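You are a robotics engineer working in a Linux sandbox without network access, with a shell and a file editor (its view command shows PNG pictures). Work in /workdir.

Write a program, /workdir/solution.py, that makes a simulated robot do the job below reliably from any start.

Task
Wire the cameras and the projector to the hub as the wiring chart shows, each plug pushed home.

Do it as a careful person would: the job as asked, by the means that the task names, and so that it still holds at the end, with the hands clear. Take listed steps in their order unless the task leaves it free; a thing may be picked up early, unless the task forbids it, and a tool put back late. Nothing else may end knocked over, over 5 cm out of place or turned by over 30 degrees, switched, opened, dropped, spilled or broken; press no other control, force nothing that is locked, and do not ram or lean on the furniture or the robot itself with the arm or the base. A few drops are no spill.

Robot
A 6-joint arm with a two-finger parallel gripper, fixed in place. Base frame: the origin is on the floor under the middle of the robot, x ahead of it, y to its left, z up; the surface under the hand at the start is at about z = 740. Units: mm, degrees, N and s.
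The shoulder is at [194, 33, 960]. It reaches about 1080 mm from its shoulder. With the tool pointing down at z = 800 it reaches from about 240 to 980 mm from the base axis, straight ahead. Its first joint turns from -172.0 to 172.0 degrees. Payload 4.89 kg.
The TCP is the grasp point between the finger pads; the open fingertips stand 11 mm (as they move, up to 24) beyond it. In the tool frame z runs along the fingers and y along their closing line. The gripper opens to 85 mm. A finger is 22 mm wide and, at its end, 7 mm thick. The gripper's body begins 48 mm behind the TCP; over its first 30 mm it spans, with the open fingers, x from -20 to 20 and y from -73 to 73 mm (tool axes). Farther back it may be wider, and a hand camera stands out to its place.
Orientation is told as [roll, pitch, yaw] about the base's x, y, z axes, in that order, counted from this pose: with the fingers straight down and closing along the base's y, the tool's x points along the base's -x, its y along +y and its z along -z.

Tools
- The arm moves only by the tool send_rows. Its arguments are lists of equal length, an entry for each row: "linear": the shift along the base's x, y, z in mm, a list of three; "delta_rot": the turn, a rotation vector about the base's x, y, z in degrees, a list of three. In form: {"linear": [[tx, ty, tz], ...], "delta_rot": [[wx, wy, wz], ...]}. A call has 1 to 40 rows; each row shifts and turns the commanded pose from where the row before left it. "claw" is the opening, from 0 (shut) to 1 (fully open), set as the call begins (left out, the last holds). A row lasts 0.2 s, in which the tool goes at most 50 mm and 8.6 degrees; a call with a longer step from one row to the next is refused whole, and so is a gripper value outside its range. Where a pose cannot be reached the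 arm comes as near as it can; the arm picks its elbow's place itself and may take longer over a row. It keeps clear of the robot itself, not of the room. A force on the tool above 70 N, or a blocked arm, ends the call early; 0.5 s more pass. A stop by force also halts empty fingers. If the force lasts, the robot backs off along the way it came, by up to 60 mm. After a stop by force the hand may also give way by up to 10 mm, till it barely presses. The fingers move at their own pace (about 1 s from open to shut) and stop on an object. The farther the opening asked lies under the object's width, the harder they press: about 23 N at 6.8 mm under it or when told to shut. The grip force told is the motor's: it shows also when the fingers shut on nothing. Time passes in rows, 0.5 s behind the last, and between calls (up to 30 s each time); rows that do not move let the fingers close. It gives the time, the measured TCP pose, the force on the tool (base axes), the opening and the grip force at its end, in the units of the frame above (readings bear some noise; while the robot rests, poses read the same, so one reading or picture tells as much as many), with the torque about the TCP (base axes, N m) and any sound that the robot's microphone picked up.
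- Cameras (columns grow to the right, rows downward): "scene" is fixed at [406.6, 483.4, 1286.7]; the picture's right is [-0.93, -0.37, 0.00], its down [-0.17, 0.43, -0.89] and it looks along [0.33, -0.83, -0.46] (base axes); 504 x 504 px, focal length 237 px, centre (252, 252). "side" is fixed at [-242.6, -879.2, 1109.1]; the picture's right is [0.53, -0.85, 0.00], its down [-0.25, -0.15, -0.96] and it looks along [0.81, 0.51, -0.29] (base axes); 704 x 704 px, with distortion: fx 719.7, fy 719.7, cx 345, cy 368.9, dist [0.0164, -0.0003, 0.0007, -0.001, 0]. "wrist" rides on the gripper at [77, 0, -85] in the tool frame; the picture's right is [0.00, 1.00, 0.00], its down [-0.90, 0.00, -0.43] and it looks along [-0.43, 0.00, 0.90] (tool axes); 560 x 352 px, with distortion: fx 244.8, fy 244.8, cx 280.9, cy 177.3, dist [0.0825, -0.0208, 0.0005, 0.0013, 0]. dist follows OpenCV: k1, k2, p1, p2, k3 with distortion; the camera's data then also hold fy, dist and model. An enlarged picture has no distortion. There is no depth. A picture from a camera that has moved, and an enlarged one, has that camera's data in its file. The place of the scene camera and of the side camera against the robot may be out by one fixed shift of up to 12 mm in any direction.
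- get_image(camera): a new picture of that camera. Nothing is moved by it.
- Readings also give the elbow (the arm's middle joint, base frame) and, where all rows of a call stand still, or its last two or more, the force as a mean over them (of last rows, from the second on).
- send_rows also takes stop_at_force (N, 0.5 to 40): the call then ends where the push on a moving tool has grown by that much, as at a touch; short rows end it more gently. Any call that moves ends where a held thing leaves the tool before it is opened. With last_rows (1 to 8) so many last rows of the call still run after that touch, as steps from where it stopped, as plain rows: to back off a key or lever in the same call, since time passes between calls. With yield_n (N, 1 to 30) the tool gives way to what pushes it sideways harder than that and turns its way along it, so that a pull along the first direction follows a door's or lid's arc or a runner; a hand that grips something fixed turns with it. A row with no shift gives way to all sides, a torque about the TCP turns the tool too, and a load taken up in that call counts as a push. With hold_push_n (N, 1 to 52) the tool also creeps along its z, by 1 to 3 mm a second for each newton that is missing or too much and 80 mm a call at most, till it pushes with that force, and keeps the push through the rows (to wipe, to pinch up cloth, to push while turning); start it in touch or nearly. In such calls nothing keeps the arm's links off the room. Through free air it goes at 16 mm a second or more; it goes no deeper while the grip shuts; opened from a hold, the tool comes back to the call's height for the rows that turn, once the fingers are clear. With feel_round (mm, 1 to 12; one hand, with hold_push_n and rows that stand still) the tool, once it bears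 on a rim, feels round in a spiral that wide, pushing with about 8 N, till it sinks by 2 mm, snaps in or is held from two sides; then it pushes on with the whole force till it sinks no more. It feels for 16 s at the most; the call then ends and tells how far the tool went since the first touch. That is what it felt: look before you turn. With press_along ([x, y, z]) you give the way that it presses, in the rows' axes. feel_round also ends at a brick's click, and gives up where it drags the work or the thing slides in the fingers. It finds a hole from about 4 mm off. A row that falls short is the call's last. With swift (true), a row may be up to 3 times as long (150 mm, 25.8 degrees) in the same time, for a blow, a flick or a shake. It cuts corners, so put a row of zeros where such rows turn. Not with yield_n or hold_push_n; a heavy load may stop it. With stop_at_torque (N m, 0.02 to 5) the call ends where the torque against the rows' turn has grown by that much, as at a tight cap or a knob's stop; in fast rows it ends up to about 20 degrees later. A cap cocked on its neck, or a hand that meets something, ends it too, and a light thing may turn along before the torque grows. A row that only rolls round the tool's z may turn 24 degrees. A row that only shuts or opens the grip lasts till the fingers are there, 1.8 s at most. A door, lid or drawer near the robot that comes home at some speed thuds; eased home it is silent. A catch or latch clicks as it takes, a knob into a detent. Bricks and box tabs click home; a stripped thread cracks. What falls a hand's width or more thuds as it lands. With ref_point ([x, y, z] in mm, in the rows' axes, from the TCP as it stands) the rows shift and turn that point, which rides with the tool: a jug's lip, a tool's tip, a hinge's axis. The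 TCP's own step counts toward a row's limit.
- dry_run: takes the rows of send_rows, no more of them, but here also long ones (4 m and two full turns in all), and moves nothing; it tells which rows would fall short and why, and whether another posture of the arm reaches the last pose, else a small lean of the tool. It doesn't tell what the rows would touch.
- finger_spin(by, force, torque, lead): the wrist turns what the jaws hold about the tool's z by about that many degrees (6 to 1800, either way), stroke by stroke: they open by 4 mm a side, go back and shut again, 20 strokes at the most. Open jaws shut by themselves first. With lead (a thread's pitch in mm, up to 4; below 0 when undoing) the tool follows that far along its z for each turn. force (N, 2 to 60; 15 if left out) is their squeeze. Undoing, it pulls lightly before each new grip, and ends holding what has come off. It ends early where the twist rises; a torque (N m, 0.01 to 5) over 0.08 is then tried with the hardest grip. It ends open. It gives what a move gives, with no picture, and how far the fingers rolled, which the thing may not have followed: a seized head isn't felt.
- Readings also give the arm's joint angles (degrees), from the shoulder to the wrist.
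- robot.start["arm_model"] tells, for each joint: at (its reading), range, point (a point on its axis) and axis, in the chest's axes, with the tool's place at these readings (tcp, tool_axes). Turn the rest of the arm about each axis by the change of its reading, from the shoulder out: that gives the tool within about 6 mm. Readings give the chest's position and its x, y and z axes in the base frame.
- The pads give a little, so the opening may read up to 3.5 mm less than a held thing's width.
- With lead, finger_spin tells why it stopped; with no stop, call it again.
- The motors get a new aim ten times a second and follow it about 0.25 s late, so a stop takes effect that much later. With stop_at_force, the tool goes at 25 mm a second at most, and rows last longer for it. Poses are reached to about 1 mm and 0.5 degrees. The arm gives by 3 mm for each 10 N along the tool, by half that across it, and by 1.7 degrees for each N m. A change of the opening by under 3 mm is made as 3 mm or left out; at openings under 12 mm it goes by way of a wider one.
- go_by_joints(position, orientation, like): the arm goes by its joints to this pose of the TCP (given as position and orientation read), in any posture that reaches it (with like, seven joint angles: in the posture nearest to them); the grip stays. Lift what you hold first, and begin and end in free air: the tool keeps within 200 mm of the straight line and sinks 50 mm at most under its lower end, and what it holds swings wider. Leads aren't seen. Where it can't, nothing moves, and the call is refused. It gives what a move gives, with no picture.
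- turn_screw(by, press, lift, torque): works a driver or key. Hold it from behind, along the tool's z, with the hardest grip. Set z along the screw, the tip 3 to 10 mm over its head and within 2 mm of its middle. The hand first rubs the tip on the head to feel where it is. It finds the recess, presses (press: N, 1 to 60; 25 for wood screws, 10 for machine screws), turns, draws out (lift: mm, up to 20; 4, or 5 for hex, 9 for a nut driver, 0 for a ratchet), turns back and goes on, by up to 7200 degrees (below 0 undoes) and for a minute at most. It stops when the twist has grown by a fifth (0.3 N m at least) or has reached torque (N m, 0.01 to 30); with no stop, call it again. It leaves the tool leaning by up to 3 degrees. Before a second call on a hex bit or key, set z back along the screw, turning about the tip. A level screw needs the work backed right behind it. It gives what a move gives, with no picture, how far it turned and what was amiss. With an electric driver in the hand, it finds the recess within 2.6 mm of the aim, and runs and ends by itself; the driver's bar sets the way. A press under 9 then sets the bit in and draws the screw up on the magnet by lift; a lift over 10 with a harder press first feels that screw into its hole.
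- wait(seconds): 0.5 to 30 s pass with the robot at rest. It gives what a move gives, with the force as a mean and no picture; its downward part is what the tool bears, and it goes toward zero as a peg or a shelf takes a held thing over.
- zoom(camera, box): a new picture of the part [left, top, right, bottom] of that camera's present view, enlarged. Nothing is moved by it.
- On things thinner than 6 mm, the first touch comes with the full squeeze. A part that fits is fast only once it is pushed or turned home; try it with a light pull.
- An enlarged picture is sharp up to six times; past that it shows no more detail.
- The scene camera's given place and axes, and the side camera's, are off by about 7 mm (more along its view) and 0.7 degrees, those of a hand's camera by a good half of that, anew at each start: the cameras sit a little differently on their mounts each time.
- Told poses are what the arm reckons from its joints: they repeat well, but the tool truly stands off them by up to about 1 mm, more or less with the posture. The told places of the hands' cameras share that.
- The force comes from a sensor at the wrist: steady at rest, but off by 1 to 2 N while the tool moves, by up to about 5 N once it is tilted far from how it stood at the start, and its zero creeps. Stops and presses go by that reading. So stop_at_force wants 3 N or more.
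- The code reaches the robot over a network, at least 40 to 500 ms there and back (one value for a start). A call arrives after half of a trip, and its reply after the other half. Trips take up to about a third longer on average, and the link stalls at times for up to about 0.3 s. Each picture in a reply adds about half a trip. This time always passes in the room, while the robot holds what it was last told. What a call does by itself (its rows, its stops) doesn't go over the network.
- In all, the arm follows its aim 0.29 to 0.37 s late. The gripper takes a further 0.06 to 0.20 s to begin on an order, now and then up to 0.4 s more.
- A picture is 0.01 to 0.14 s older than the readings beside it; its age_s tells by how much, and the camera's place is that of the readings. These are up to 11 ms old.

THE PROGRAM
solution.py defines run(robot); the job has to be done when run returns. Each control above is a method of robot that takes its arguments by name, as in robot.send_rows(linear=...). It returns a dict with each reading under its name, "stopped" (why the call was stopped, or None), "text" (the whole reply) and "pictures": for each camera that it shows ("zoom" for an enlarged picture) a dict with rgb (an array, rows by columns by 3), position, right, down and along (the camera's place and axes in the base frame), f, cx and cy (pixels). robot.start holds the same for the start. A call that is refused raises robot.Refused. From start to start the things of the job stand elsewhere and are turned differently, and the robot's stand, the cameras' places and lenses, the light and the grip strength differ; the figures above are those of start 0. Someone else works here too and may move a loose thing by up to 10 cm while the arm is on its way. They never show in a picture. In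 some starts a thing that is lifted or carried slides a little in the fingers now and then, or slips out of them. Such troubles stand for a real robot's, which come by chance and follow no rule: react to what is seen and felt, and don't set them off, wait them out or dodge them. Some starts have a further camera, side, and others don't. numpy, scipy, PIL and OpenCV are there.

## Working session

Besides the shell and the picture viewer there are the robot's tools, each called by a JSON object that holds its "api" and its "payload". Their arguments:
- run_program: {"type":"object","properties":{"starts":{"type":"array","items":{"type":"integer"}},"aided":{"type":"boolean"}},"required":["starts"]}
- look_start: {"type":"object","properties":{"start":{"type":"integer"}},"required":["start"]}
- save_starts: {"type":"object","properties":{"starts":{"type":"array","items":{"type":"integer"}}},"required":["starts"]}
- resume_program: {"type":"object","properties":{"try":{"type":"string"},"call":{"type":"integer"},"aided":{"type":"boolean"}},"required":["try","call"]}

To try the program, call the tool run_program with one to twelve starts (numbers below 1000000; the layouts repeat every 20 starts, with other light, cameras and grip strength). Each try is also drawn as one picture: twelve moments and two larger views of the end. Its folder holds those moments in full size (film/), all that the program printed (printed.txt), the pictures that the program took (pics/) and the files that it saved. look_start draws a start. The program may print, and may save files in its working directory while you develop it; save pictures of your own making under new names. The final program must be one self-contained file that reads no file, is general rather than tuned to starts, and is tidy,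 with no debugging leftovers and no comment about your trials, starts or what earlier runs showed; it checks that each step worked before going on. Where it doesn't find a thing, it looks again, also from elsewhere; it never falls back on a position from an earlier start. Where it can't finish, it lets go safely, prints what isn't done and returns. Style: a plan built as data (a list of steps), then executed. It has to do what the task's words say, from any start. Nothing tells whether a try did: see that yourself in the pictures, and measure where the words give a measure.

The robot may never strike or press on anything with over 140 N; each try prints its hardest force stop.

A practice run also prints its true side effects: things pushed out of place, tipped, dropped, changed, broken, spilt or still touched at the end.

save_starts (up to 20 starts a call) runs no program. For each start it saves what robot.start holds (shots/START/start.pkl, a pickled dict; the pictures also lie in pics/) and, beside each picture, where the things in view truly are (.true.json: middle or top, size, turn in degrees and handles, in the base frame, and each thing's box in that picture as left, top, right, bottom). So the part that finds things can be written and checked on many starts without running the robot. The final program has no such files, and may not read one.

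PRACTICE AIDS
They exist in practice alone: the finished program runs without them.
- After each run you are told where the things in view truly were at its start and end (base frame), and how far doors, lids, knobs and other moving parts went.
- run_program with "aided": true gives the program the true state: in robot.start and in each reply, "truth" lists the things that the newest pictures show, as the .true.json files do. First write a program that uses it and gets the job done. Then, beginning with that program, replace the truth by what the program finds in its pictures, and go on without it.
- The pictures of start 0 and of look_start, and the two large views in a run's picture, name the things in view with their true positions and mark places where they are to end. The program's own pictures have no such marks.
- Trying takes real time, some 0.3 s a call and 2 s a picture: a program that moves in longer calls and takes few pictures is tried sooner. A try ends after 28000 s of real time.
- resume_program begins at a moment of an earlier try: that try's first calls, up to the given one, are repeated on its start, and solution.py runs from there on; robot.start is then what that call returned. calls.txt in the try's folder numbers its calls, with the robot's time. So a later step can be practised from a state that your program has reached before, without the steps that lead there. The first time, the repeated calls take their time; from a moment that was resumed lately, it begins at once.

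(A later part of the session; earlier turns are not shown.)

View /workdir/pics/m.png

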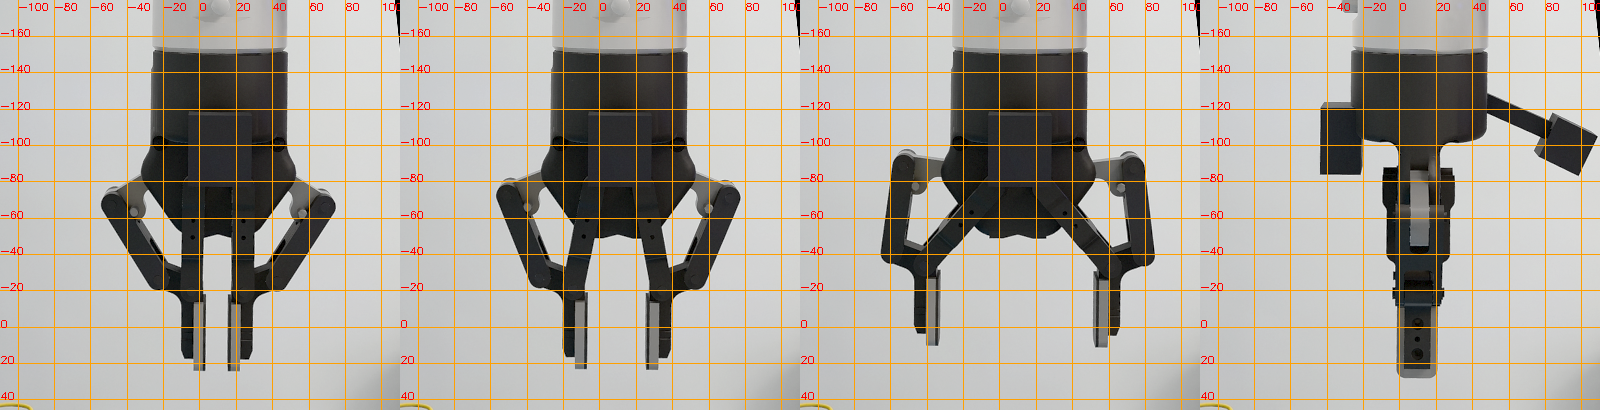

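```bash
cd /workdir
mkdir -p dev/parts; cat > dev/parts/10_head.py <<'EOF'
"""Wire the scan rig: plug six leads into the cameras, the projector and the hub.

The hand camera finds the rig, calibrates itself on the sockets and finds the plugs.
A plan of steps is then built from the wiring chart and carried out.
Units are mm, degrees and N; places are in the base frame unless said otherwise.
"""
from collections import namedtuple
from dataclasses import dataclass, replace

import cv2
import numpy as np
from scipy import ndimage
from scipy.optimize import least_squares
from scipy.spatial.transform import Rotation

# ---------------------------------------------------------------- the job

# The wiring chart: lead, device socket, hub socket.
CHART = [
    ("blue", "CAMERA A DATA", "HUB DATA A"),
    ("yellow", "CAMERA A SYNC", "HUB SYNC A"),
    ("white", "PROJECTOR VIDEO", "HUB VIDEO"),
    ("red", "PROJECTOR POWER", "HUB POWER"),
    ("green", "CAMERA B DATA", "HUB DATA B"),
    ("purple", "CAMERA B SYNC", "HUB SYNC B"),
]

# A kind of plug: its body's width and height, its metal tip's length, width and height.
Kind = namedtuple("Kind", "width height tip tip_width tip_height")
DATA, VIDEO = Kind(17, 11, 8.5, 12, 4.5), Kind(20, 12, 8.5, 14, 4.5)
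POWER, SYNC = Kind(12, 12, 9, 5.5, 5.5), Kind(11, 11, 14, 3.5, 3.5)
KIND = {"blue": DATA, "green": DATA, "white": VIDEO, "red": POWER, "yellow": SYNC, "purple": SYNC}
BODY, SLEEVE, CORD_RADIUS = 28.0, 9.0, 2.0

# The rig as it is built. Rig axes: x into the sockets, y along the rail to the left, z up.
SOCKET_Y = {
    "CAMERA B SYNC": -134, "CAMERA B DATA": -96,
    "HUB SYNC B": 0, "HUB DATA B": 38, "HUB POWER": 76,
    "HUB VIDEO": 114, "HUB SYNC A": 152, "HUB DATA A": 190,
    "PROJECTOR POWER": 288, "PROJECTOR VIDEO": 332,
    "CAMERA A SYNC": 426, "CAMERA A DATA": 464,
}
SOCKET_KIND = {name: KIND[lead] for lead, *ends in CHART for name in ends}
# Housings: right end, left end, depth.
HOUSINGS = [(-153, -77, 56), (-30, 220, 66), (256, 364, 76), (407, 483, 56)]
SOCKET_HEIGHT, HOUSING_HEIGHT = 45.0, 78.0
RIG_MIDDLE = 165.0
TABLE_Z = 740.0

# ---------------------------------------------------------------- geometry

UP = np.array([0.0, 0.0, 1.0])
TOOL_DOWN = np.diag([-1.0, 1.0, -1.0])


class Trouble(Exception):
    """A step did not work out."""


def wrap(angle):
    return (angle + 180.0) % 360.0 - 180.0


def heading(yaw):
    return np.array([np.cos(np.radians(yaw)), np.sin(np.radians(yaw)), 0.0])


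def yaw_of(vector):
    return float(np.degrees(np.arctan2(vector[1], vector[0])))


def turned(roll, pitch, yaw):
    return Rotation.from_euler("xyz", [roll, pitch, yaw], degrees=True).as_matrix()


class View:
    """A picture with its camera. `mount` corrects the told camera: shift and turn in its own axes."""

    def __init__(self, picture, mount=None):
        self.picture = picture
        self.rgb = np.ascontiguousarray(picture["rgb"])
        self.size = np.array(self.rgb.shape[1::-1])
        self.focal = np.array([picture["f"], picture.get("fy", picture["f"])], float)
        self.centre = np.array([picture["cx"], picture["cy"]], float) - 0.5
        self.dist = np.array(picture.get("dist", np.zeros(5)), float)
        self.origin = np.array(picture["position"], float)
        self.axes = np.array([picture["right"], picture["down"], picture["along"]], float)
        if mount is not None:
            self.origin = self.origin + mount[:3] @ self.axes
            self.axes = Rotation.from_rotvec(mount[3:], degrees=True).as_matrix() @ self.axes

    def project(self, points):
        """Pixels of points; what lies behind or far beside the camera lands outside the picture."""
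        local = (np.asarray(points, float) - self.origin) @ self.axes.T
        depth = np.maximum(local[..., 2], 1e-3)
        x, y = local[..., 0] / depth, local[..., 1] / depth
        k1, k2, p1, p2, k3 = self.dist
        r2 = np.minimum(x * x + y * y, 3.0)
        gain = 1 + r2 * (k1 + r2 * (k2 + r2 * k3))
        x, y = np.clip(x, -9, 9), np.clip(y, -9, 9)
        u = x * gain + 2 * p1 * x * y + p2 * (r2 + 2 * x * x)
        v = y * gain + 2 * p2 * x * y + p1 * (r2 + 2 * y * y)
        return np.stack([u, v], -1) * self.focal + self.centre

    def rays(self, pixels):
        flat = ((np.asarray(pixels, float) - self.centre) / self.focal).reshape(-1, 1, 2)
        flat = cv2.undistortPoints(flat, np.eye(3), self.dist).reshape(-1, 2)
        return np.c_[flat, np.ones(len(flat))] @ self.axes

    def on_plane(self, pixels, point, normal=UP):
        rays = self.rays(pixels)
        return self.origin + rays * ((point - self.origin) @ normal / (rays @ normal))[:, None]

    def sample(self, image, points, outside=0):
        """The values of an image of this view at a grid of points."""
        pixels = self.project(points).astype(np.float32)
        return cv2.remap(image, pixels[..., 0], pixels[..., 1], cv2.INTER_LINEAR, borderValue=outside)

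    def free_of_hand(self):
        """1 where the open hand does not show in a picture of the hand camera, else 0."""
        u, v = np.meshgrid(*((np.arange(n) - c) / f for n, c, f in zip(self.size, self.centre, self.focal)))
        side = np.abs(u)
        finger = (v > 0.13) & (side > 0.33) & (v > 0.85 * (side - 0.45))
        return (~(finger | (v > 0.62))).astype(np.float32)


@dataclass
class Rig:
    """Where the rig stands: the hub's rightmost socket and the way into the sockets."""
    origin: np.ndarray
    yaw: float

    @property
    def axes(self):
        return turned(0, 0, self.yaw)

    @property
    def table(self):
        return self.origin[2] - SOCKET_HEIGHT

    def to_base(self, points):
        return self.origin + np.asarray(points, float) @ self.axes.T

    def from_base(self, points):
        return (np.asarray(points, float) - self.origin) @ self.axes

    def above_table(self, x, y, height):
        return self.to_base([x, y, height - SOCKET_HEIGHT])

    def socket(self, name):
        return self.to_base([0, SOCKET_Y[name], 0])

EOF
cat > dev/parts/30_rig.py <<'EOF'

# ---------------------------------------------------------------- seeing the rig

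def housing_pattern(yaw, cell):
    """Masks of the housings' tops and of what should be light round them, about the rig's middle."""
    span = np.arange(-380, 381, cell)
    local = np.stack([*np.meshgrid(span, span), np.zeros((len(span),) * 2)], -1) @ turned(0, 0, yaw)
    x, y = local[..., 0], local[..., 1] + RIG_MIDDLE
    right, left = HOUSINGS[0][0], HOUSINGS[-1][1]
    tops = np.zeros(x.shape, bool)
    for low, high, depth in HOUSINGS:
        tops |= (y > low) & (y < high) & (x > 0) & (x < depth)
    gaps = ~tops & (x > 0) & (x < 56) & (y > right - 40) & (y < left + 40)
    around = ~tops & ~gaps & (x > -90) & (x < 100) & (y > right - 40) & (y < left + 40)
    return [mask.astype(np.float32) / mask.sum() for mask in (tops, gaps, around)]


def spot_rig(views, cell=6):
    """The best match of the row of dark housings in these (view, usable pixels), and its score."""
    span = np.arange(-1200, 1201, cell)
    x, y = np.meshgrid(span, span)
    plane = np.stack([x, y, np.full(x.shape, TABLE_Z + HOUSING_HEIGHT)], -1)
    dark, seen = np.zeros(x.shape, np.float32), np.zeros(x.shape, np.float32)
    for view, usable in views:
        value = cv2.medianBlur(view.rgb.max(2), 3).astype(np.float32)
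        level = value / np.percentile(value, 75)
        darkness = np.clip((0.72 - level) / 0.15, 0, 1) * np.clip((level - 0.08) / 0.06, 0, 1)
        dark += view.sample(darkness.astype(np.float32) * usable, plane)
        seen += view.sample(usable, plane)
    evidence = ((2 * dark - seen) / np.maximum(seen, 1)).astype(np.float32)
    within_reach = (np.hypot(x, y) > 400) & (np.hypot(x, y) < 1050)
    best = (-np.inf, None)
    for yaw in np.arange(-180, 180, 2.0):
        tops, gaps, around = housing_pattern(yaw, cell)
        score = cv2.filter2D(evidence, -1, tops - 0.35 * gaps - 0.65 * around, borderType=cv2.BORDER_CONSTANT) / 2
        facing = x * heading(yaw)[0] + y * heading(yaw)[1] > 0.8 * np.hypot(x, y)
        score[~(within_reach & facing)] = -1
        index = np.unravel_index(score.argmax(), score.shape)
        if score[index] > best[0]:
            middle = np.array([x[index], y[index], TABLE_Z + SOCKET_HEIGHT])
            best = (float(score[index]), Rig(middle - RIG_MIDDLE * heading(yaw + 90), float(yaw)))
    return best[1], best[0]

EOF
cat > dev/t_rig.py <<'EOF'
import sys,pickle,glob,time
exec(''.join(open(f).read() for f in sorted(glob.glob('/workdir/dev/parts/*.py'))))
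for s in range(20):
    d=pickle.load(open(f'shots/{s}/start.pkl','rb')); out=[]
    for cam,p in d['pictures'].items():
        v=View(p); t=time.time(); r,sc=spot_rig([(v,v.free_of_hand() if cam=='wrist' else np.ones(v.rgb.shape[:2],np.float32))])
        out.append(f'{cam} {r.origin[0]:.0f},{r.origin[1]:.0f},{r.yaw:.0f} {sc:.2f}')
    print(s,' | '.join(out),round(time.time()-t,1))
EOF
python3 dev/t_rig.py
```

```text
0 scene 442,-561,-42 0.50 | wrist 439,-625,-46 0.44 | side 256,-801,-42 0.41 1.6
1 scene 311,-635,-44 0.55 | wrist 293,-707,-44 0.40 | side 281,-713,-44 0.58 1.6
2 scene 466,-585,-42 0.55 | wrist 469,-661,-46 0.42 | side 493,-679,-46 0.65 1.8
3 scene 493,-697,-46 0.66 | wrist 224,-714,-64 0.21 | side 385,-739,-46 0.46 1.8
4 scene 383,-569,-44 0.51 | wrist 375,-632,-48 0.51 | side 395,-587,-44 0.47 1.7
5 scene 433,-631,-46 0.61 | wrist 442,-621,-42 0.30 | side 485,-671,-44 0.66 1.6
6 scene 323,-647,-44 0.49 | wrist 331,-673,-46 0.45 | side 283,-667,-46 0.55 1.6
7 scene 385,-799,-46 0.71 | wrist -353,-292,-110 0.17 | side 375,-806,-48 0.61 1.6
8 scene 361,-571,-46 0.59 | wrist 551,-313,-36 0.26 | side 307,-607,-46 0.50 1.3
9 scene 392,-660,-40 0.46 | wrist 454,-657,-42 0.28 | side 421,-769,-46 0.46 1.3
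10 scene 267,-692,-48 0.67 | wrist 522,-448,-26 0.29 | side 281,-695,-44 0.64 1.3
11 scene 347,-677,-44 0.52 | wrist 577,-494,-28 0.34 | side 352,-783,-42 0.66 1.3
12 scene 461,-583,-36 0.49 | wrist 675,-398,-32 0.26 | side 487,-691,-46 0.62 1.3
13 scene 461,-635,-44 0.52 | wrist 475,-595,-46 0.50 | side 497,-641,-44 0.79 1.2
14 scene 320,-588,-40 0.50 | wrist 559,-416,-28 0.31 | side 353,-611,-44 0.41 1.3
15 scene 461,-605,-44 0.61 | wrist 443,-611,-44 0.41 | side 491,-647,-44 0.70 1.3
16 scene 403,-757,-46 0.64 | wrist 542,-581,-30 0.24 | side 427,-751,-46 0.66 1.2
17 scene 475,-613,-46 0.55 | wrist 457,-613,-46 0.44 | side 521,-635,-44 0.65 1.2
18 scene 455,-647,-44 0.53 | wrist 365,-803,-44 0.24 | side 493,-757,-46 0.66 1.1
19 scene 277,-697,-46 0.67 | wrist 67,-776,-70 0.19 | side 289,-715,-46 0.67 1.1
```

```bash
cd /workdir; cat > dev/parts/20_arm.py <<'EOF'

# ---------------------------------------------------------------- the arm

# A pose of the tool. The yaw is not wrapped, so that it tells how far the wrist is wound.
# At no roll and pitch the fingers point down and the camera looks along the yaw.
Pose = namedtuple("Pose", "position yaw pitch roll", defaults=(0.0, 0.0))

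FINGER_REACH = 24.0
FULL_OPENING = 85.0
TRAVEL, CARRY, CREEP = 45.0, 20.0, 3.0  # mm in a row


def tool_axes(pose):
    return turned(pose.roll, pose.pitch, pose.yaw) @ TOOL_DOWN


class Arm:
    """Moves the tool to poses and takes pictures with the hand camera."""

    def __init__(self, robot):
        self.robot = robot
        self.reply = robot.start
        self.mount = np.zeros(6)
        model = robot.start["arm_model"]
        chest = np.array(robot.start["chest position"], float)
        self.pivot = chest + model["point"][0]
        self.offset = float((np.array(model["tcp"]) - model["point"][0]) @ model["axis"][1])
        self.wrist_range = model["range"][-1]
        joints = robot.start["joint angles"]
        self.aim = Pose(None, joints[0] - joints[-1])
        self.aim = self.pose

    @property
    def pose(self):
        """The measured pose."""
        roll, pitch, yaw = self.reply["orientation"]
        position = np.array(self.reply["position"], float)
        return Pose(position, self.aim.yaw + wrap(yaw - self.aim.yaw), pitch, roll)

    @property
    def force(self):
        return np.array(self.reply["contact_force"], float)

    @property
    def opening(self):
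        return self.reply["grip_width"]

    def wound(self, position, yaw):
        """The yaw as the wrist can take it at that place, or None if it lies in the wrist's gap."""
        out = (position - self.pivot)[:2]
        shoulder = yaw_of(out) - np.degrees(np.arcsin(min(1.0, self.offset / np.linalg.norm(out))))
        wrist = wrap(shoulder - yaw)
        low, high = self.wrist_range
        return shoulder - wrist if low + 4 < wrist < high - 4 else None

    def move(self, *poses, step=TRAVEL, opening=None, guard=None):
        """Goes through the poses. Returns False if it was stopped, as by a push of `guard` N."""
        rows, last = [], self.aim
        for pose in poses:
            start, end = (np.r_[p.position, p.yaw, p.pitch, p.roll] for p in (last, pose))
            turn = np.abs(end - start)[3:].sum() / (8.0 if step >= TRAVEL else 5.0)
            count = int(np.ceil(max(np.linalg.norm((end - start)[:3]) / step, turn, 1)))
            rows += [Pose(row[:3], *row[3:]) for row in np.linspace(start, end, count + 1)[1:]]
            last = pose
        options = {}
        if opening is not None:
            options["claw"] = float(np.clip(opening / FULL_OPENING, 0, 1))
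        if guard is not None:
            options["stop_at_force"] = guard
        for first in range(0, len(rows), 40):
            chunk = [self.aim] + rows[first:first + 40]
            pairs = list(zip(chunk, chunk[1:]))
            turns = [Rotation.from_matrix(tool_axes(b) @ tool_axes(a).T) for a, b in pairs]
            self.reply = self.robot.send_rows(
                linear=[(b.position - a.position).tolist() for a, b in pairs],
                delta_rot=[turn.as_rotvec(degrees=True).tolist() for turn in turns], **options)
            self.aim = chunk[-1]
            if self.reply["stopped"]:
                joints = self.reply["joint angles"]
                self.aim = Pose(None, joints[0] - joints[-1])
                self.aim = self.pose
                return False
        return True

    def go(self, *poses, **options):
        """A move that has to get there."""
        if not self.move(*poses, **options):
            raise Trouble("the arm was stopped: " + self.reply["stopped"])

    def shifted(self, shift):
        return self.aim._replace(position=self.aim.position + shift)

    def grip(self, opening):
        """Opens or shuts the fingers and waits for them."""
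        self.move(self.aim, opening=opening)
        self.reply = self.robot.wait(seconds=0.5)

    def look(self, box=None):
        """A picture of the hand camera, or of a part of it."""
        if box is None:
            return View(self.robot.get_image(camera="wrist")["pictures"]["wrist"], self.mount)
        reply = self.robot.zoom(camera="wrist", box=[int(round(edge)) for edge in box])
        return View(reply["pictures"]["zoom"], self.mount)

    def look_at(self, point, width):
        """An enlarged picture, `width` mm across, of a point in sight of the hand camera."""
        start = self.robot.start
        before, now = turned(*start["orientation"]) @ TOOL_DOWN, tool_axes(self.pose)
        camera = View(start["pictures"]["wrist"], self.mount)
        as_at_start = np.array(start["position"]) + before @ now.T @ (point - self.pose.position)
        depth = (as_at_start - camera.origin) @ camera.axes[2]
        half = np.clip(camera.focal[0] * width / depth, camera.size[0] / 6, camera.size[0]) / 2
        half = half * camera.size / camera.size[0]
        middle = np.clip(camera.project(as_at_start), half, camera.size - half)
        return self.look([*(middle - half), *(middle + half)])

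EOF
cat >> dev/parts/30_rig.py <<'EOF'

def draw_outline(canvas, kind, middle, cell):
    """Draws the light line that runs round a socket."""
    y, z = np.meshgrid(*((np.arange(n) - m) * cell for n, m in zip(canvas.shape[::-1], middle)))
    half_y, half_z = kind.tip_width / 2 + 1.05, kind.tip_height / 2 + 1.05
    if half_y == half_z:
        distance = np.hypot(y, z) - half_y
    else:
        distance = np.maximum(np.abs(y) - half_y, np.abs(z) - half_z)
    canvas += np.exp(-0.5 * (distance / max(0.45, cell)) ** 2)


def face_lines(view, rig, y_span, z_span, cell):
    """The thin light lines on a patch of the rig's face, seen squarely."""
    y, z = np.meshgrid(np.arange(y_span[0], y_span[1] + cell / 2, cell),
                       np.arange(z_span[0], z_span[1] + cell / 2, cell))
    grey = view.sample(view.rgb.min(2), rig.to_base(np.stack([0 * y, y, z], -1)))
    size = 2 * int(1.3 / cell) + 1
    return cv2.morphologyEx(grey, cv2.MORPH_TOPHAT, np.ones((size, size), np.uint8)).astype(np.float32)


def lock_on_hub(view, rig, cell=0.6):
    """Matches the hub's row of sockets near a rough place of the rig. Returns the rig and the score."""
    names = [name for name in SOCKET_Y if name.startswith("HUB")]
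    middle = np.mean([SOCKET_Y[name] for name in names])
    pattern = np.zeros((2 * int(8 / cell) + 1, 2 * int(110 / cell) + 1), np.float32)
    pattern_middle = (np.array(pattern.shape[::-1]) - 1) / 2
    for name in names:
        draw_outline(pattern, SOCKET_KIND[name], pattern_middle + [(SOCKET_Y[name] - middle) / cell, 0], cell)
    best = (-np.inf, None)
    for turn in np.arange(-7, 7.1, 1.0):
        for depth in np.arange(-48, 49, 4.0):
            yaw = rig.yaw + turn
            trial = Rig(rig.to_base([depth, middle, 0]) - middle * heading(yaw + 90), yaw)
            lines = face_lines(view, trial, (middle - 170, middle + 170), (-22, 22), cell)
            _, score, _, corner = cv2.minMaxLoc(cv2.matchTemplate(lines, pattern, cv2.TM_CCOEFF_NORMED))
            if score > best[0]:
                y, z = (corner + pattern_middle) * cell - [170, 22]
                best = (score, Rig(trial.to_base([0, y, z]), yaw))
    return best[1], best[0]


def find_socket(view, rig, name, reach, cell=0.2):
    """The middle of a socket's outline on the rig's face, sought within `reach` mm, or None."""
    kind = SOCKET_KIND[name]
    half = np.round((np.array([kind.tip_width, kind.tip_height]) / 2 + 2.6) / cell).astype(int)
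    pattern = np.zeros(2 * half[::-1] + 1, np.float32)
    draw_outline(pattern, kind, half, cell)
    wide, high = half * cell + reach
    lines = face_lines(view, rig, (SOCKET_Y[name] - wide, SOCKET_Y[name] + wide), (-high, high), cell)
    match = cv2.matchTemplate(lines, pattern, cv2.TM_CCOEFF_NORMED)
    _, score, _, (column, row) = cv2.minMaxLoc(match)
    if score < 0.7 or not (0 < column < match.shape[1] - 1 and 0 < row < match.shape[0] - 1):
        return None
    peak = np.array([column, row], float)
    for axis, (a, b, c) in enumerate((match[row, column - 1:column + 2], match[row - 1:row + 2, column])):
        peak[axis] += 0.5 * (a - c) / min(a - 2 * b + c, -1e-6)
    y, z = peak * cell - reach
    return rig.to_base([0, SOCKET_Y[name] + y, z])


def fit_rig(pictures, rig, mount, reach):
    """Fits the rig's place and the camera's mount to the sockets in the pictures.

    Returns both, and the names of the sockets that were seen where the fit has them.
    """
    seen = []
    for picture in pictures:
        view = View(picture, mount)
        for name in SOCKET_Y:
            place = find_socket(view, rig, name, reach)
            if place is not None:
                seen.append((picture, name, view.project(place)))
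    if len(seen) < 3:
        raise Trouble("the sockets are not in sight")

    def misses(values):
        trial = Rig(values[:3], values[3])
        views = {id(picture): View(picture, values[4:]) for picture in pictures}
        found = []
        for picture, name, pixel in seen:
            view, place = views[id(picture)], trial.socket(name)
            found.append((view.project(place) - pixel) * np.linalg.norm(place - view.origin) / view.focal)
        return np.array(found)

    def cost(values):
        doubts = np.r_[values[4:7] / 6.0, values[7:] / 0.5, (values[2] - TABLE_Z - SOCKET_HEIGHT) / 10.0]
        return np.r_[misses(values).ravel() / 0.2, doubts]

    values = least_squares(cost, np.r_[rig.origin, rig.yaw, mount], loss="soft_l1", f_scale=2.0).x
    fitting = np.linalg.norm(misses(values), axis=1) < 1.2
    return Rig(values[:3], float(values[3])), values[4:], [name for (_, name, _), ok in zip(seen, fitting) if ok]

EOF
cat > dev/parts/60_survey.py <<'EOF'

# ---------------------------------------------------------------- finding the rig

SAFE_Z = TABLE_Z + 190.0
LOOKOUT_Z = TABLE_Z + 330.0

# Views of the sockets: along the rail, then the tool's distance, side step and height, its turn, pitch and roll.
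SOCKET_VIEWS = [
    (95, 70, 0, 110, 0, -35, 0),
    (95, 45, 25, 100, -30, -30, 0),
    (95, 45, -25, 100, 30, -30, 0),
    (95, 70, 0, 80, 0, -5, 0),
    (95, 50, 0, 110, 0, -25, 20),
    (95, 50, 0, 110, 0, -25, -20),
    (-70, 50, 0, 100, 0, -35, 0),
    (240, 50, 0, 100, 0, -35, 0),
    (390, 50, 0, 100, 0, -35, 0),
]


def lookout(arm, position, yaw):
    """Looks down from high over a place; returns the view with its usable pixels."""
    position = np.r_[position[:2], LOOKOUT_Z]
    arm.go(arm.shifted(UP * max(0.0, LOOKOUT_Z - arm.aim.position[2])),
           *arc(arm, Pose(position, arm.wound(position, yaw))), opening=FULL_OPENING)
    view = arm.look()
    return view, view.free_of_hand()


def arc(arm, goal):
    """Poses that lead to the goal round the robot's foot instead of over it."""
    start, end = ((pose.position - arm.pivot)[:2] for pose in (arm.aim, goal))
    count = int(abs(yaw_of(end) - yaw_of(start)) // 25) + 1
    poses = []
    for share in np.arange(1, count) / count:
        radius = np.interp(share, [0, 1], [np.linalg.norm(start), np.linalg.norm(end)])
        way = heading(np.interp(share, [0, 1], [yaw_of(start), yaw_of(end)]))
        position = np.r_[(arm.pivot + radius * way)[:2], goal.position[2]]
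        poses.append(Pose(position, np.interp(share, [0, 1], [arm.aim.yaw, goal.yaw])))
    return poses + [goal]


def view_sockets(arm, rig, along, back, aside, height, turn, pitch, roll):
    position = rig.above_table(-back, along + aside, height)
    arm.go(Pose(position, arm.wound(position, rig.yaw + turn), pitch, roll))
    arm.grip(FULL_OPENING)
    return arm.look_at(rig.to_base([0, along, 0]), 200.0).picture


def rig_guesses(arm):
    """Yields rough places of the rig: from the fixed camera first, then from looks all round."""
    scene = View(arm.robot.start["pictures"]["scene"])
    yield spot_rig([(scene, np.ones(scene.rgb.shape[:2], np.float32))])[0]
    ahead = yaw_of(arm.aim.position - arm.pivot)
    for turn in (0, 40, -40, 80, -80):
        way = float(np.clip(ahead + turn, -130, 130))
        rig, score = spot_rig([lookout(arm, arm.pivot + 520 * heading(way), way)])
        if score > 0.35:
            yield rig


def locate_rig(arm):
    """Finds the rig, and calibrates the hand camera on its sockets."""
    for guess in rig_guesses(arm):
        looks = [lookout(arm, guess.to_base([-110, RIG_MIDDLE + side, 0]), guess.yaw) for side in (130, -130)]
        rig, score = spot_rig(looks)
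        if score < 0.45:
            continue
        position = rig.above_table(-90, 95, 140)
        arm.go(Pose(np.r_[position[:2], LOOKOUT_Z], arm.wound(position, rig.yaw)))
        arm.go(Pose(position, arm.aim.yaw, -32))
        rig, score = lock_on_hub(arm.look_at(rig.to_base([0, 95, 0]), 340.0), rig)
        if score < 0.4:
            continue
        pictures = [view_sockets(arm, rig, *where) for where in SOCKET_VIEWS]
        try:
            for count, reach in ((3, 9.0), (len(pictures), 7.0), (len(pictures), 2.0)):
                rig, arm.mount, seen = fit_rig(pictures[:count], rig, arm.mount, reach)
        except Trouble:
            seen = []
        if len(seen) >= 16 and len(set(seen)) >= 9:
            arm.go(Pose(np.r_[arm.aim.position[:2], SAFE_Z], arm.aim.yaw))
            return rig
        arm.mount = np.zeros(6)
    raise Trouble("the rig was not found")

EOF
cat > dev/build.sh <<'EOF'
#!/bin/bash
cd /workdir; cat dev/parts/*.py "$@" > solution.py; python3 -c "import ast;ast.parse(open('solution.py').read())"
EOF
chmod +x dev/build.sh
cat > dev/x_collect.py <<'EOF'
import pickle
def run(robot):
    arm=Arm(robot)
    _l,_s,_f=lock_on_hub,spot_rig,fit_rig
    def L(*a):
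        r=_l(*a); print('lock',r[0].origin.round(1),r[0].yaw,round(r[1],2)); return r
    def S(*a):
        r=_s(*a); print('spot',r[0].origin.round(1),r[0].yaw,round(r[1],2)); return r
    keep={}
    def F(*a):
        r=_f(*a); keep['cal']=a[0]; print('fit',r[0].origin.round(1),round(r[0].yaw,2),r[1].round(2),len(r[2]),len(set(r[2]))); return r
    globals().update(lock_on_hub=L,spot_rig=S,fit_rig=F)
    rig=locate_rig(arm)
    data=dict(origin=rig.origin,yaw=rig.yaw,mount=arm.mount,cal=[dict(p) for p in keep['cal']],over=[],close=[])
    truth={}
    for y in (430,190,-50):
        p=rig.above_table(-160+15,y,300); arm.go(Pose(p,arm.wound(p,rig.yaw),8))
        v=arm.look([120,5,440,206]); data['over'].append(dict(v.picture))
        for t in robot.get_image(camera='wrist').get('truth',[]): truth[(t['name'],tuple(t['centre']))]=t
    data['truth']=list(truth.values())
    done=set()
    for t in sorted(truth.values(),key=lambda t:t['centre'][1]):
        if 'plug' not in t['name'] or (t['name'] in done and t['name'] not in('white plug','blue plug')): continue
        done.add(t['name'])
        c=np.array(t['centre']); y=t['yaw']+90
        if abs(wrap(y-rig.yaw-90))>90: y-=180
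        yw=arm.wound(c,y)
        if yw is None: continue
        arm.go(Pose(c+heading(y)*70+UP*110,yw),opening=32); arm.grip(32); a=arm.look_at(c,130)
        arm.go(Pose(c-heading(y)*10+UP*95,yw)); arm.grip(32); b=arm.look_at(c,110)
        data['close'].append((t,dict(a.picture),dict(b.picture)))
    pickle.dump(data,open('data.pkl','wb'))
EOF
dev/build.sh dev/x_collect.py
```

```text
(no output)
```

{"api": "run_program", "payload": {"starts": [1,19], "aided": true}}

```text
start 1: the program ran to its end; ended at 137 s after 109 calls; force stops 0; side effects: none; picture: runs/008_start1/film.png
truly, at the start (base frame, mm): blue lead middle [275.0, -456.0, 743.0]; blue plug middle [356.0, -372.0, 745.0], turned -55.0 degrees; blue plug middle [382.0, -409.0, 745.0], turned -55.0 degrees; yellow lead middle [244.0, -727.0, 743.0]; yellow plug middle [319.0, -635.0, 745.0], turned -50.0 degrees; yellow plug middle [349.0, -670.0, 745.0], turned -50.0 degrees; white lead middle [433.0, -261.0, 743.0]; white plug middle [532.0, -199.0, 746.0], turned -69.0 degrees; white plug middle [549.0, -242.0, 746.0], turned -69.0 degrees; red lead middle [322.0, -582.0, 743.0]; red plug middle [354.0, -482.0, 746.0], turned -9.0 degrees; red plug middle [400.0, -489.0, 746.0], turned -9.0 degrees; green lead middle [465.0, -418.0, 743.0]; green plug middle [526.0, -317.0, 745.0], turned -46.0 degrees; green plug middle [558.0, -350.0, 745.0], turned -46.0 degrees; purple lead middle [56.0, -641.0, 743.0]
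truly, at the end (base frame, mm): blue lead middle [275.0, -456.0, 743.0]; blue plug middle [356.0, -372.0, 745.0], turned -55.0 degrees; blue plug middle [382.0, -409.0, 745.0], turned -55.0 degrees; yellow lead middle [244.0, -727.0, 743.0]; yellow plug middle [319.0, -635.0, 745.0], turned -50.0 degrees; yellow plug middle [349.0, -670.0, 745.0], turned -50.0 degrees; white lead middle [433.0, -261.0, 743.0]; white plug middle [532.0, -199.0, 746.0], turned -69.0 degrees; white plug middle [549.0, -242.0, 746.0], turned -69.0 degrees; red lead middle [322.0, -582.0, 743.0]; red plug middle [354.0, -482.0, 746.0], turned -9.0 degrees; red plug middle [400.0, -489.0, 746.0], turned -9.0 degrees; green lead middle [465.0, -418.0, 743.0]; green plug middle [526.0, -317.0, 745.0], turned -46.0 degrees; green plug middle [558.0, -350.0, 745.0], turned -46.0 degrees; purple lead middle [56.0, -641.0, 743.0]
spot [ 311.4 -634.7  785. ] -44.0 0.55
spot [ 291.4 -698.4  785. ] -48.0 0.52
lock [ 325.  -726.1  786.4] -46.0 0.86
fit [ 327.2 -729.1  785.5] -45.0 [-0.85  1.5   3.86 -0.2  -0.09  0.31] 15 6
fit [ 326.8 -729.4  785.5] -44.95 [-1.65  1.95  3.77 -0.32 -0.17  0.29] 38 12
fit [ 326.8 -729.4  785.5] -44.95 [-1.64  1.96  3.77 -0.32 -0.16  0.29] 38 12

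start 19: the program ran to its end; ended at 130 s after 109 calls; force stops 0; side effects: none; picture: runs/008_start19/film.png
truly, at the start (base frame, mm): blue lead middle [196.0, -413.0, 743.0]; blue plug middle [298.0, -355.0, 745.0], turned -72.0 degrees; blue plug middle [312.0, -399.0, 745.0], turned -72.0 degrees; yellow lead middle [155.0, -709.0, 743.0]; yellow plug middle [183.0, -593.0, 745.0], turned -25.0 degrees; yellow plug middle [225.0, -612.0, 746.0], turned -25.0 degrees; white lead middle [406.0, -367.0, 743.0]; white plug middle [471.0, -270.0, 746.0], turned -45.0 degrees; white plug middle [503.0, -303.0, 746.0], turned -45.0 degrees; red lead middle [252.0, -547.0, 743.0]; red plug middle [340.0, -509.0, 746.0], turned -76.0 degrees; red plug middle [351.0, -553.0, 746.0], turned -76.0 degrees; green lead middle [610.0, -348.0, 795.0]; green plug middle [665.0, -279.0, 745.0], turned -54.0 degrees; green plug middle [693.0, -316.0, 745.0], turned -54.0 degrees; purple lead middle [34.0, -623.0, 743.0]
truly, at the end (base frame, mm): blue lead middle [196.0, -413.0, 743.0]; blue plug middle [298.0, -355.0, 745.0], turned -72.0 degrees; blue plug middle [312.0, -399.0, 745.0], turned -72.0 degrees; yellow lead middle [155.0, -709.0, 743.0]; yellow plug middle [183.0, -593.0, 745.0], turned -25.0 degrees; yellow plug middle [225.0, -612.0, 746.0], turned -25.0 degrees; white lead middle [406.0, -367.0, 743.0]; white plug middle [471.0, -270.0, 746.0], turned -45.0 degrees; white plug middle [503.0, -303.0, 746.0], turned -45.0 degrees; red lead middle [252.0, -547.0, 743.0]; red plug middle [340.0, -509.0, 746.0], turned -76.0 degrees; red plug middle [351.0, -553.0, 746.0], turned -76.0 degrees; green lead middle [613.0, -353.0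, 792.0]; green plug middle [665.0, -278.0, 745.0], turned -48.0 degrees; green plug middle [691.0, -315.0, 745.0], turned -46.0 degrees; purple lead middle [34.0, -623.0, 743.0]
spot [ 277.3 -696.6  785. ] -46.0 0.67
spot [ 291.6 -692.6  785. ] -42.0 0.57
lock [ 292.5 -690.3  784.6] -45.0 0.85
fit [ 291.2 -694.2  783. ] -45.41 [-3.41  0.03  4.53  0.02  0.22 -0.14] 14 6
fit [ 291.9 -694.5  785.4] -44.95 [-4.08  1.66  3.24  0.12 -0.08  0.12] 38 12
fit [ 291.9 -694.5  785.4] -44.96 [-4.05  1.66  3.25  0.12 -0.07  0.12] 37 11
```

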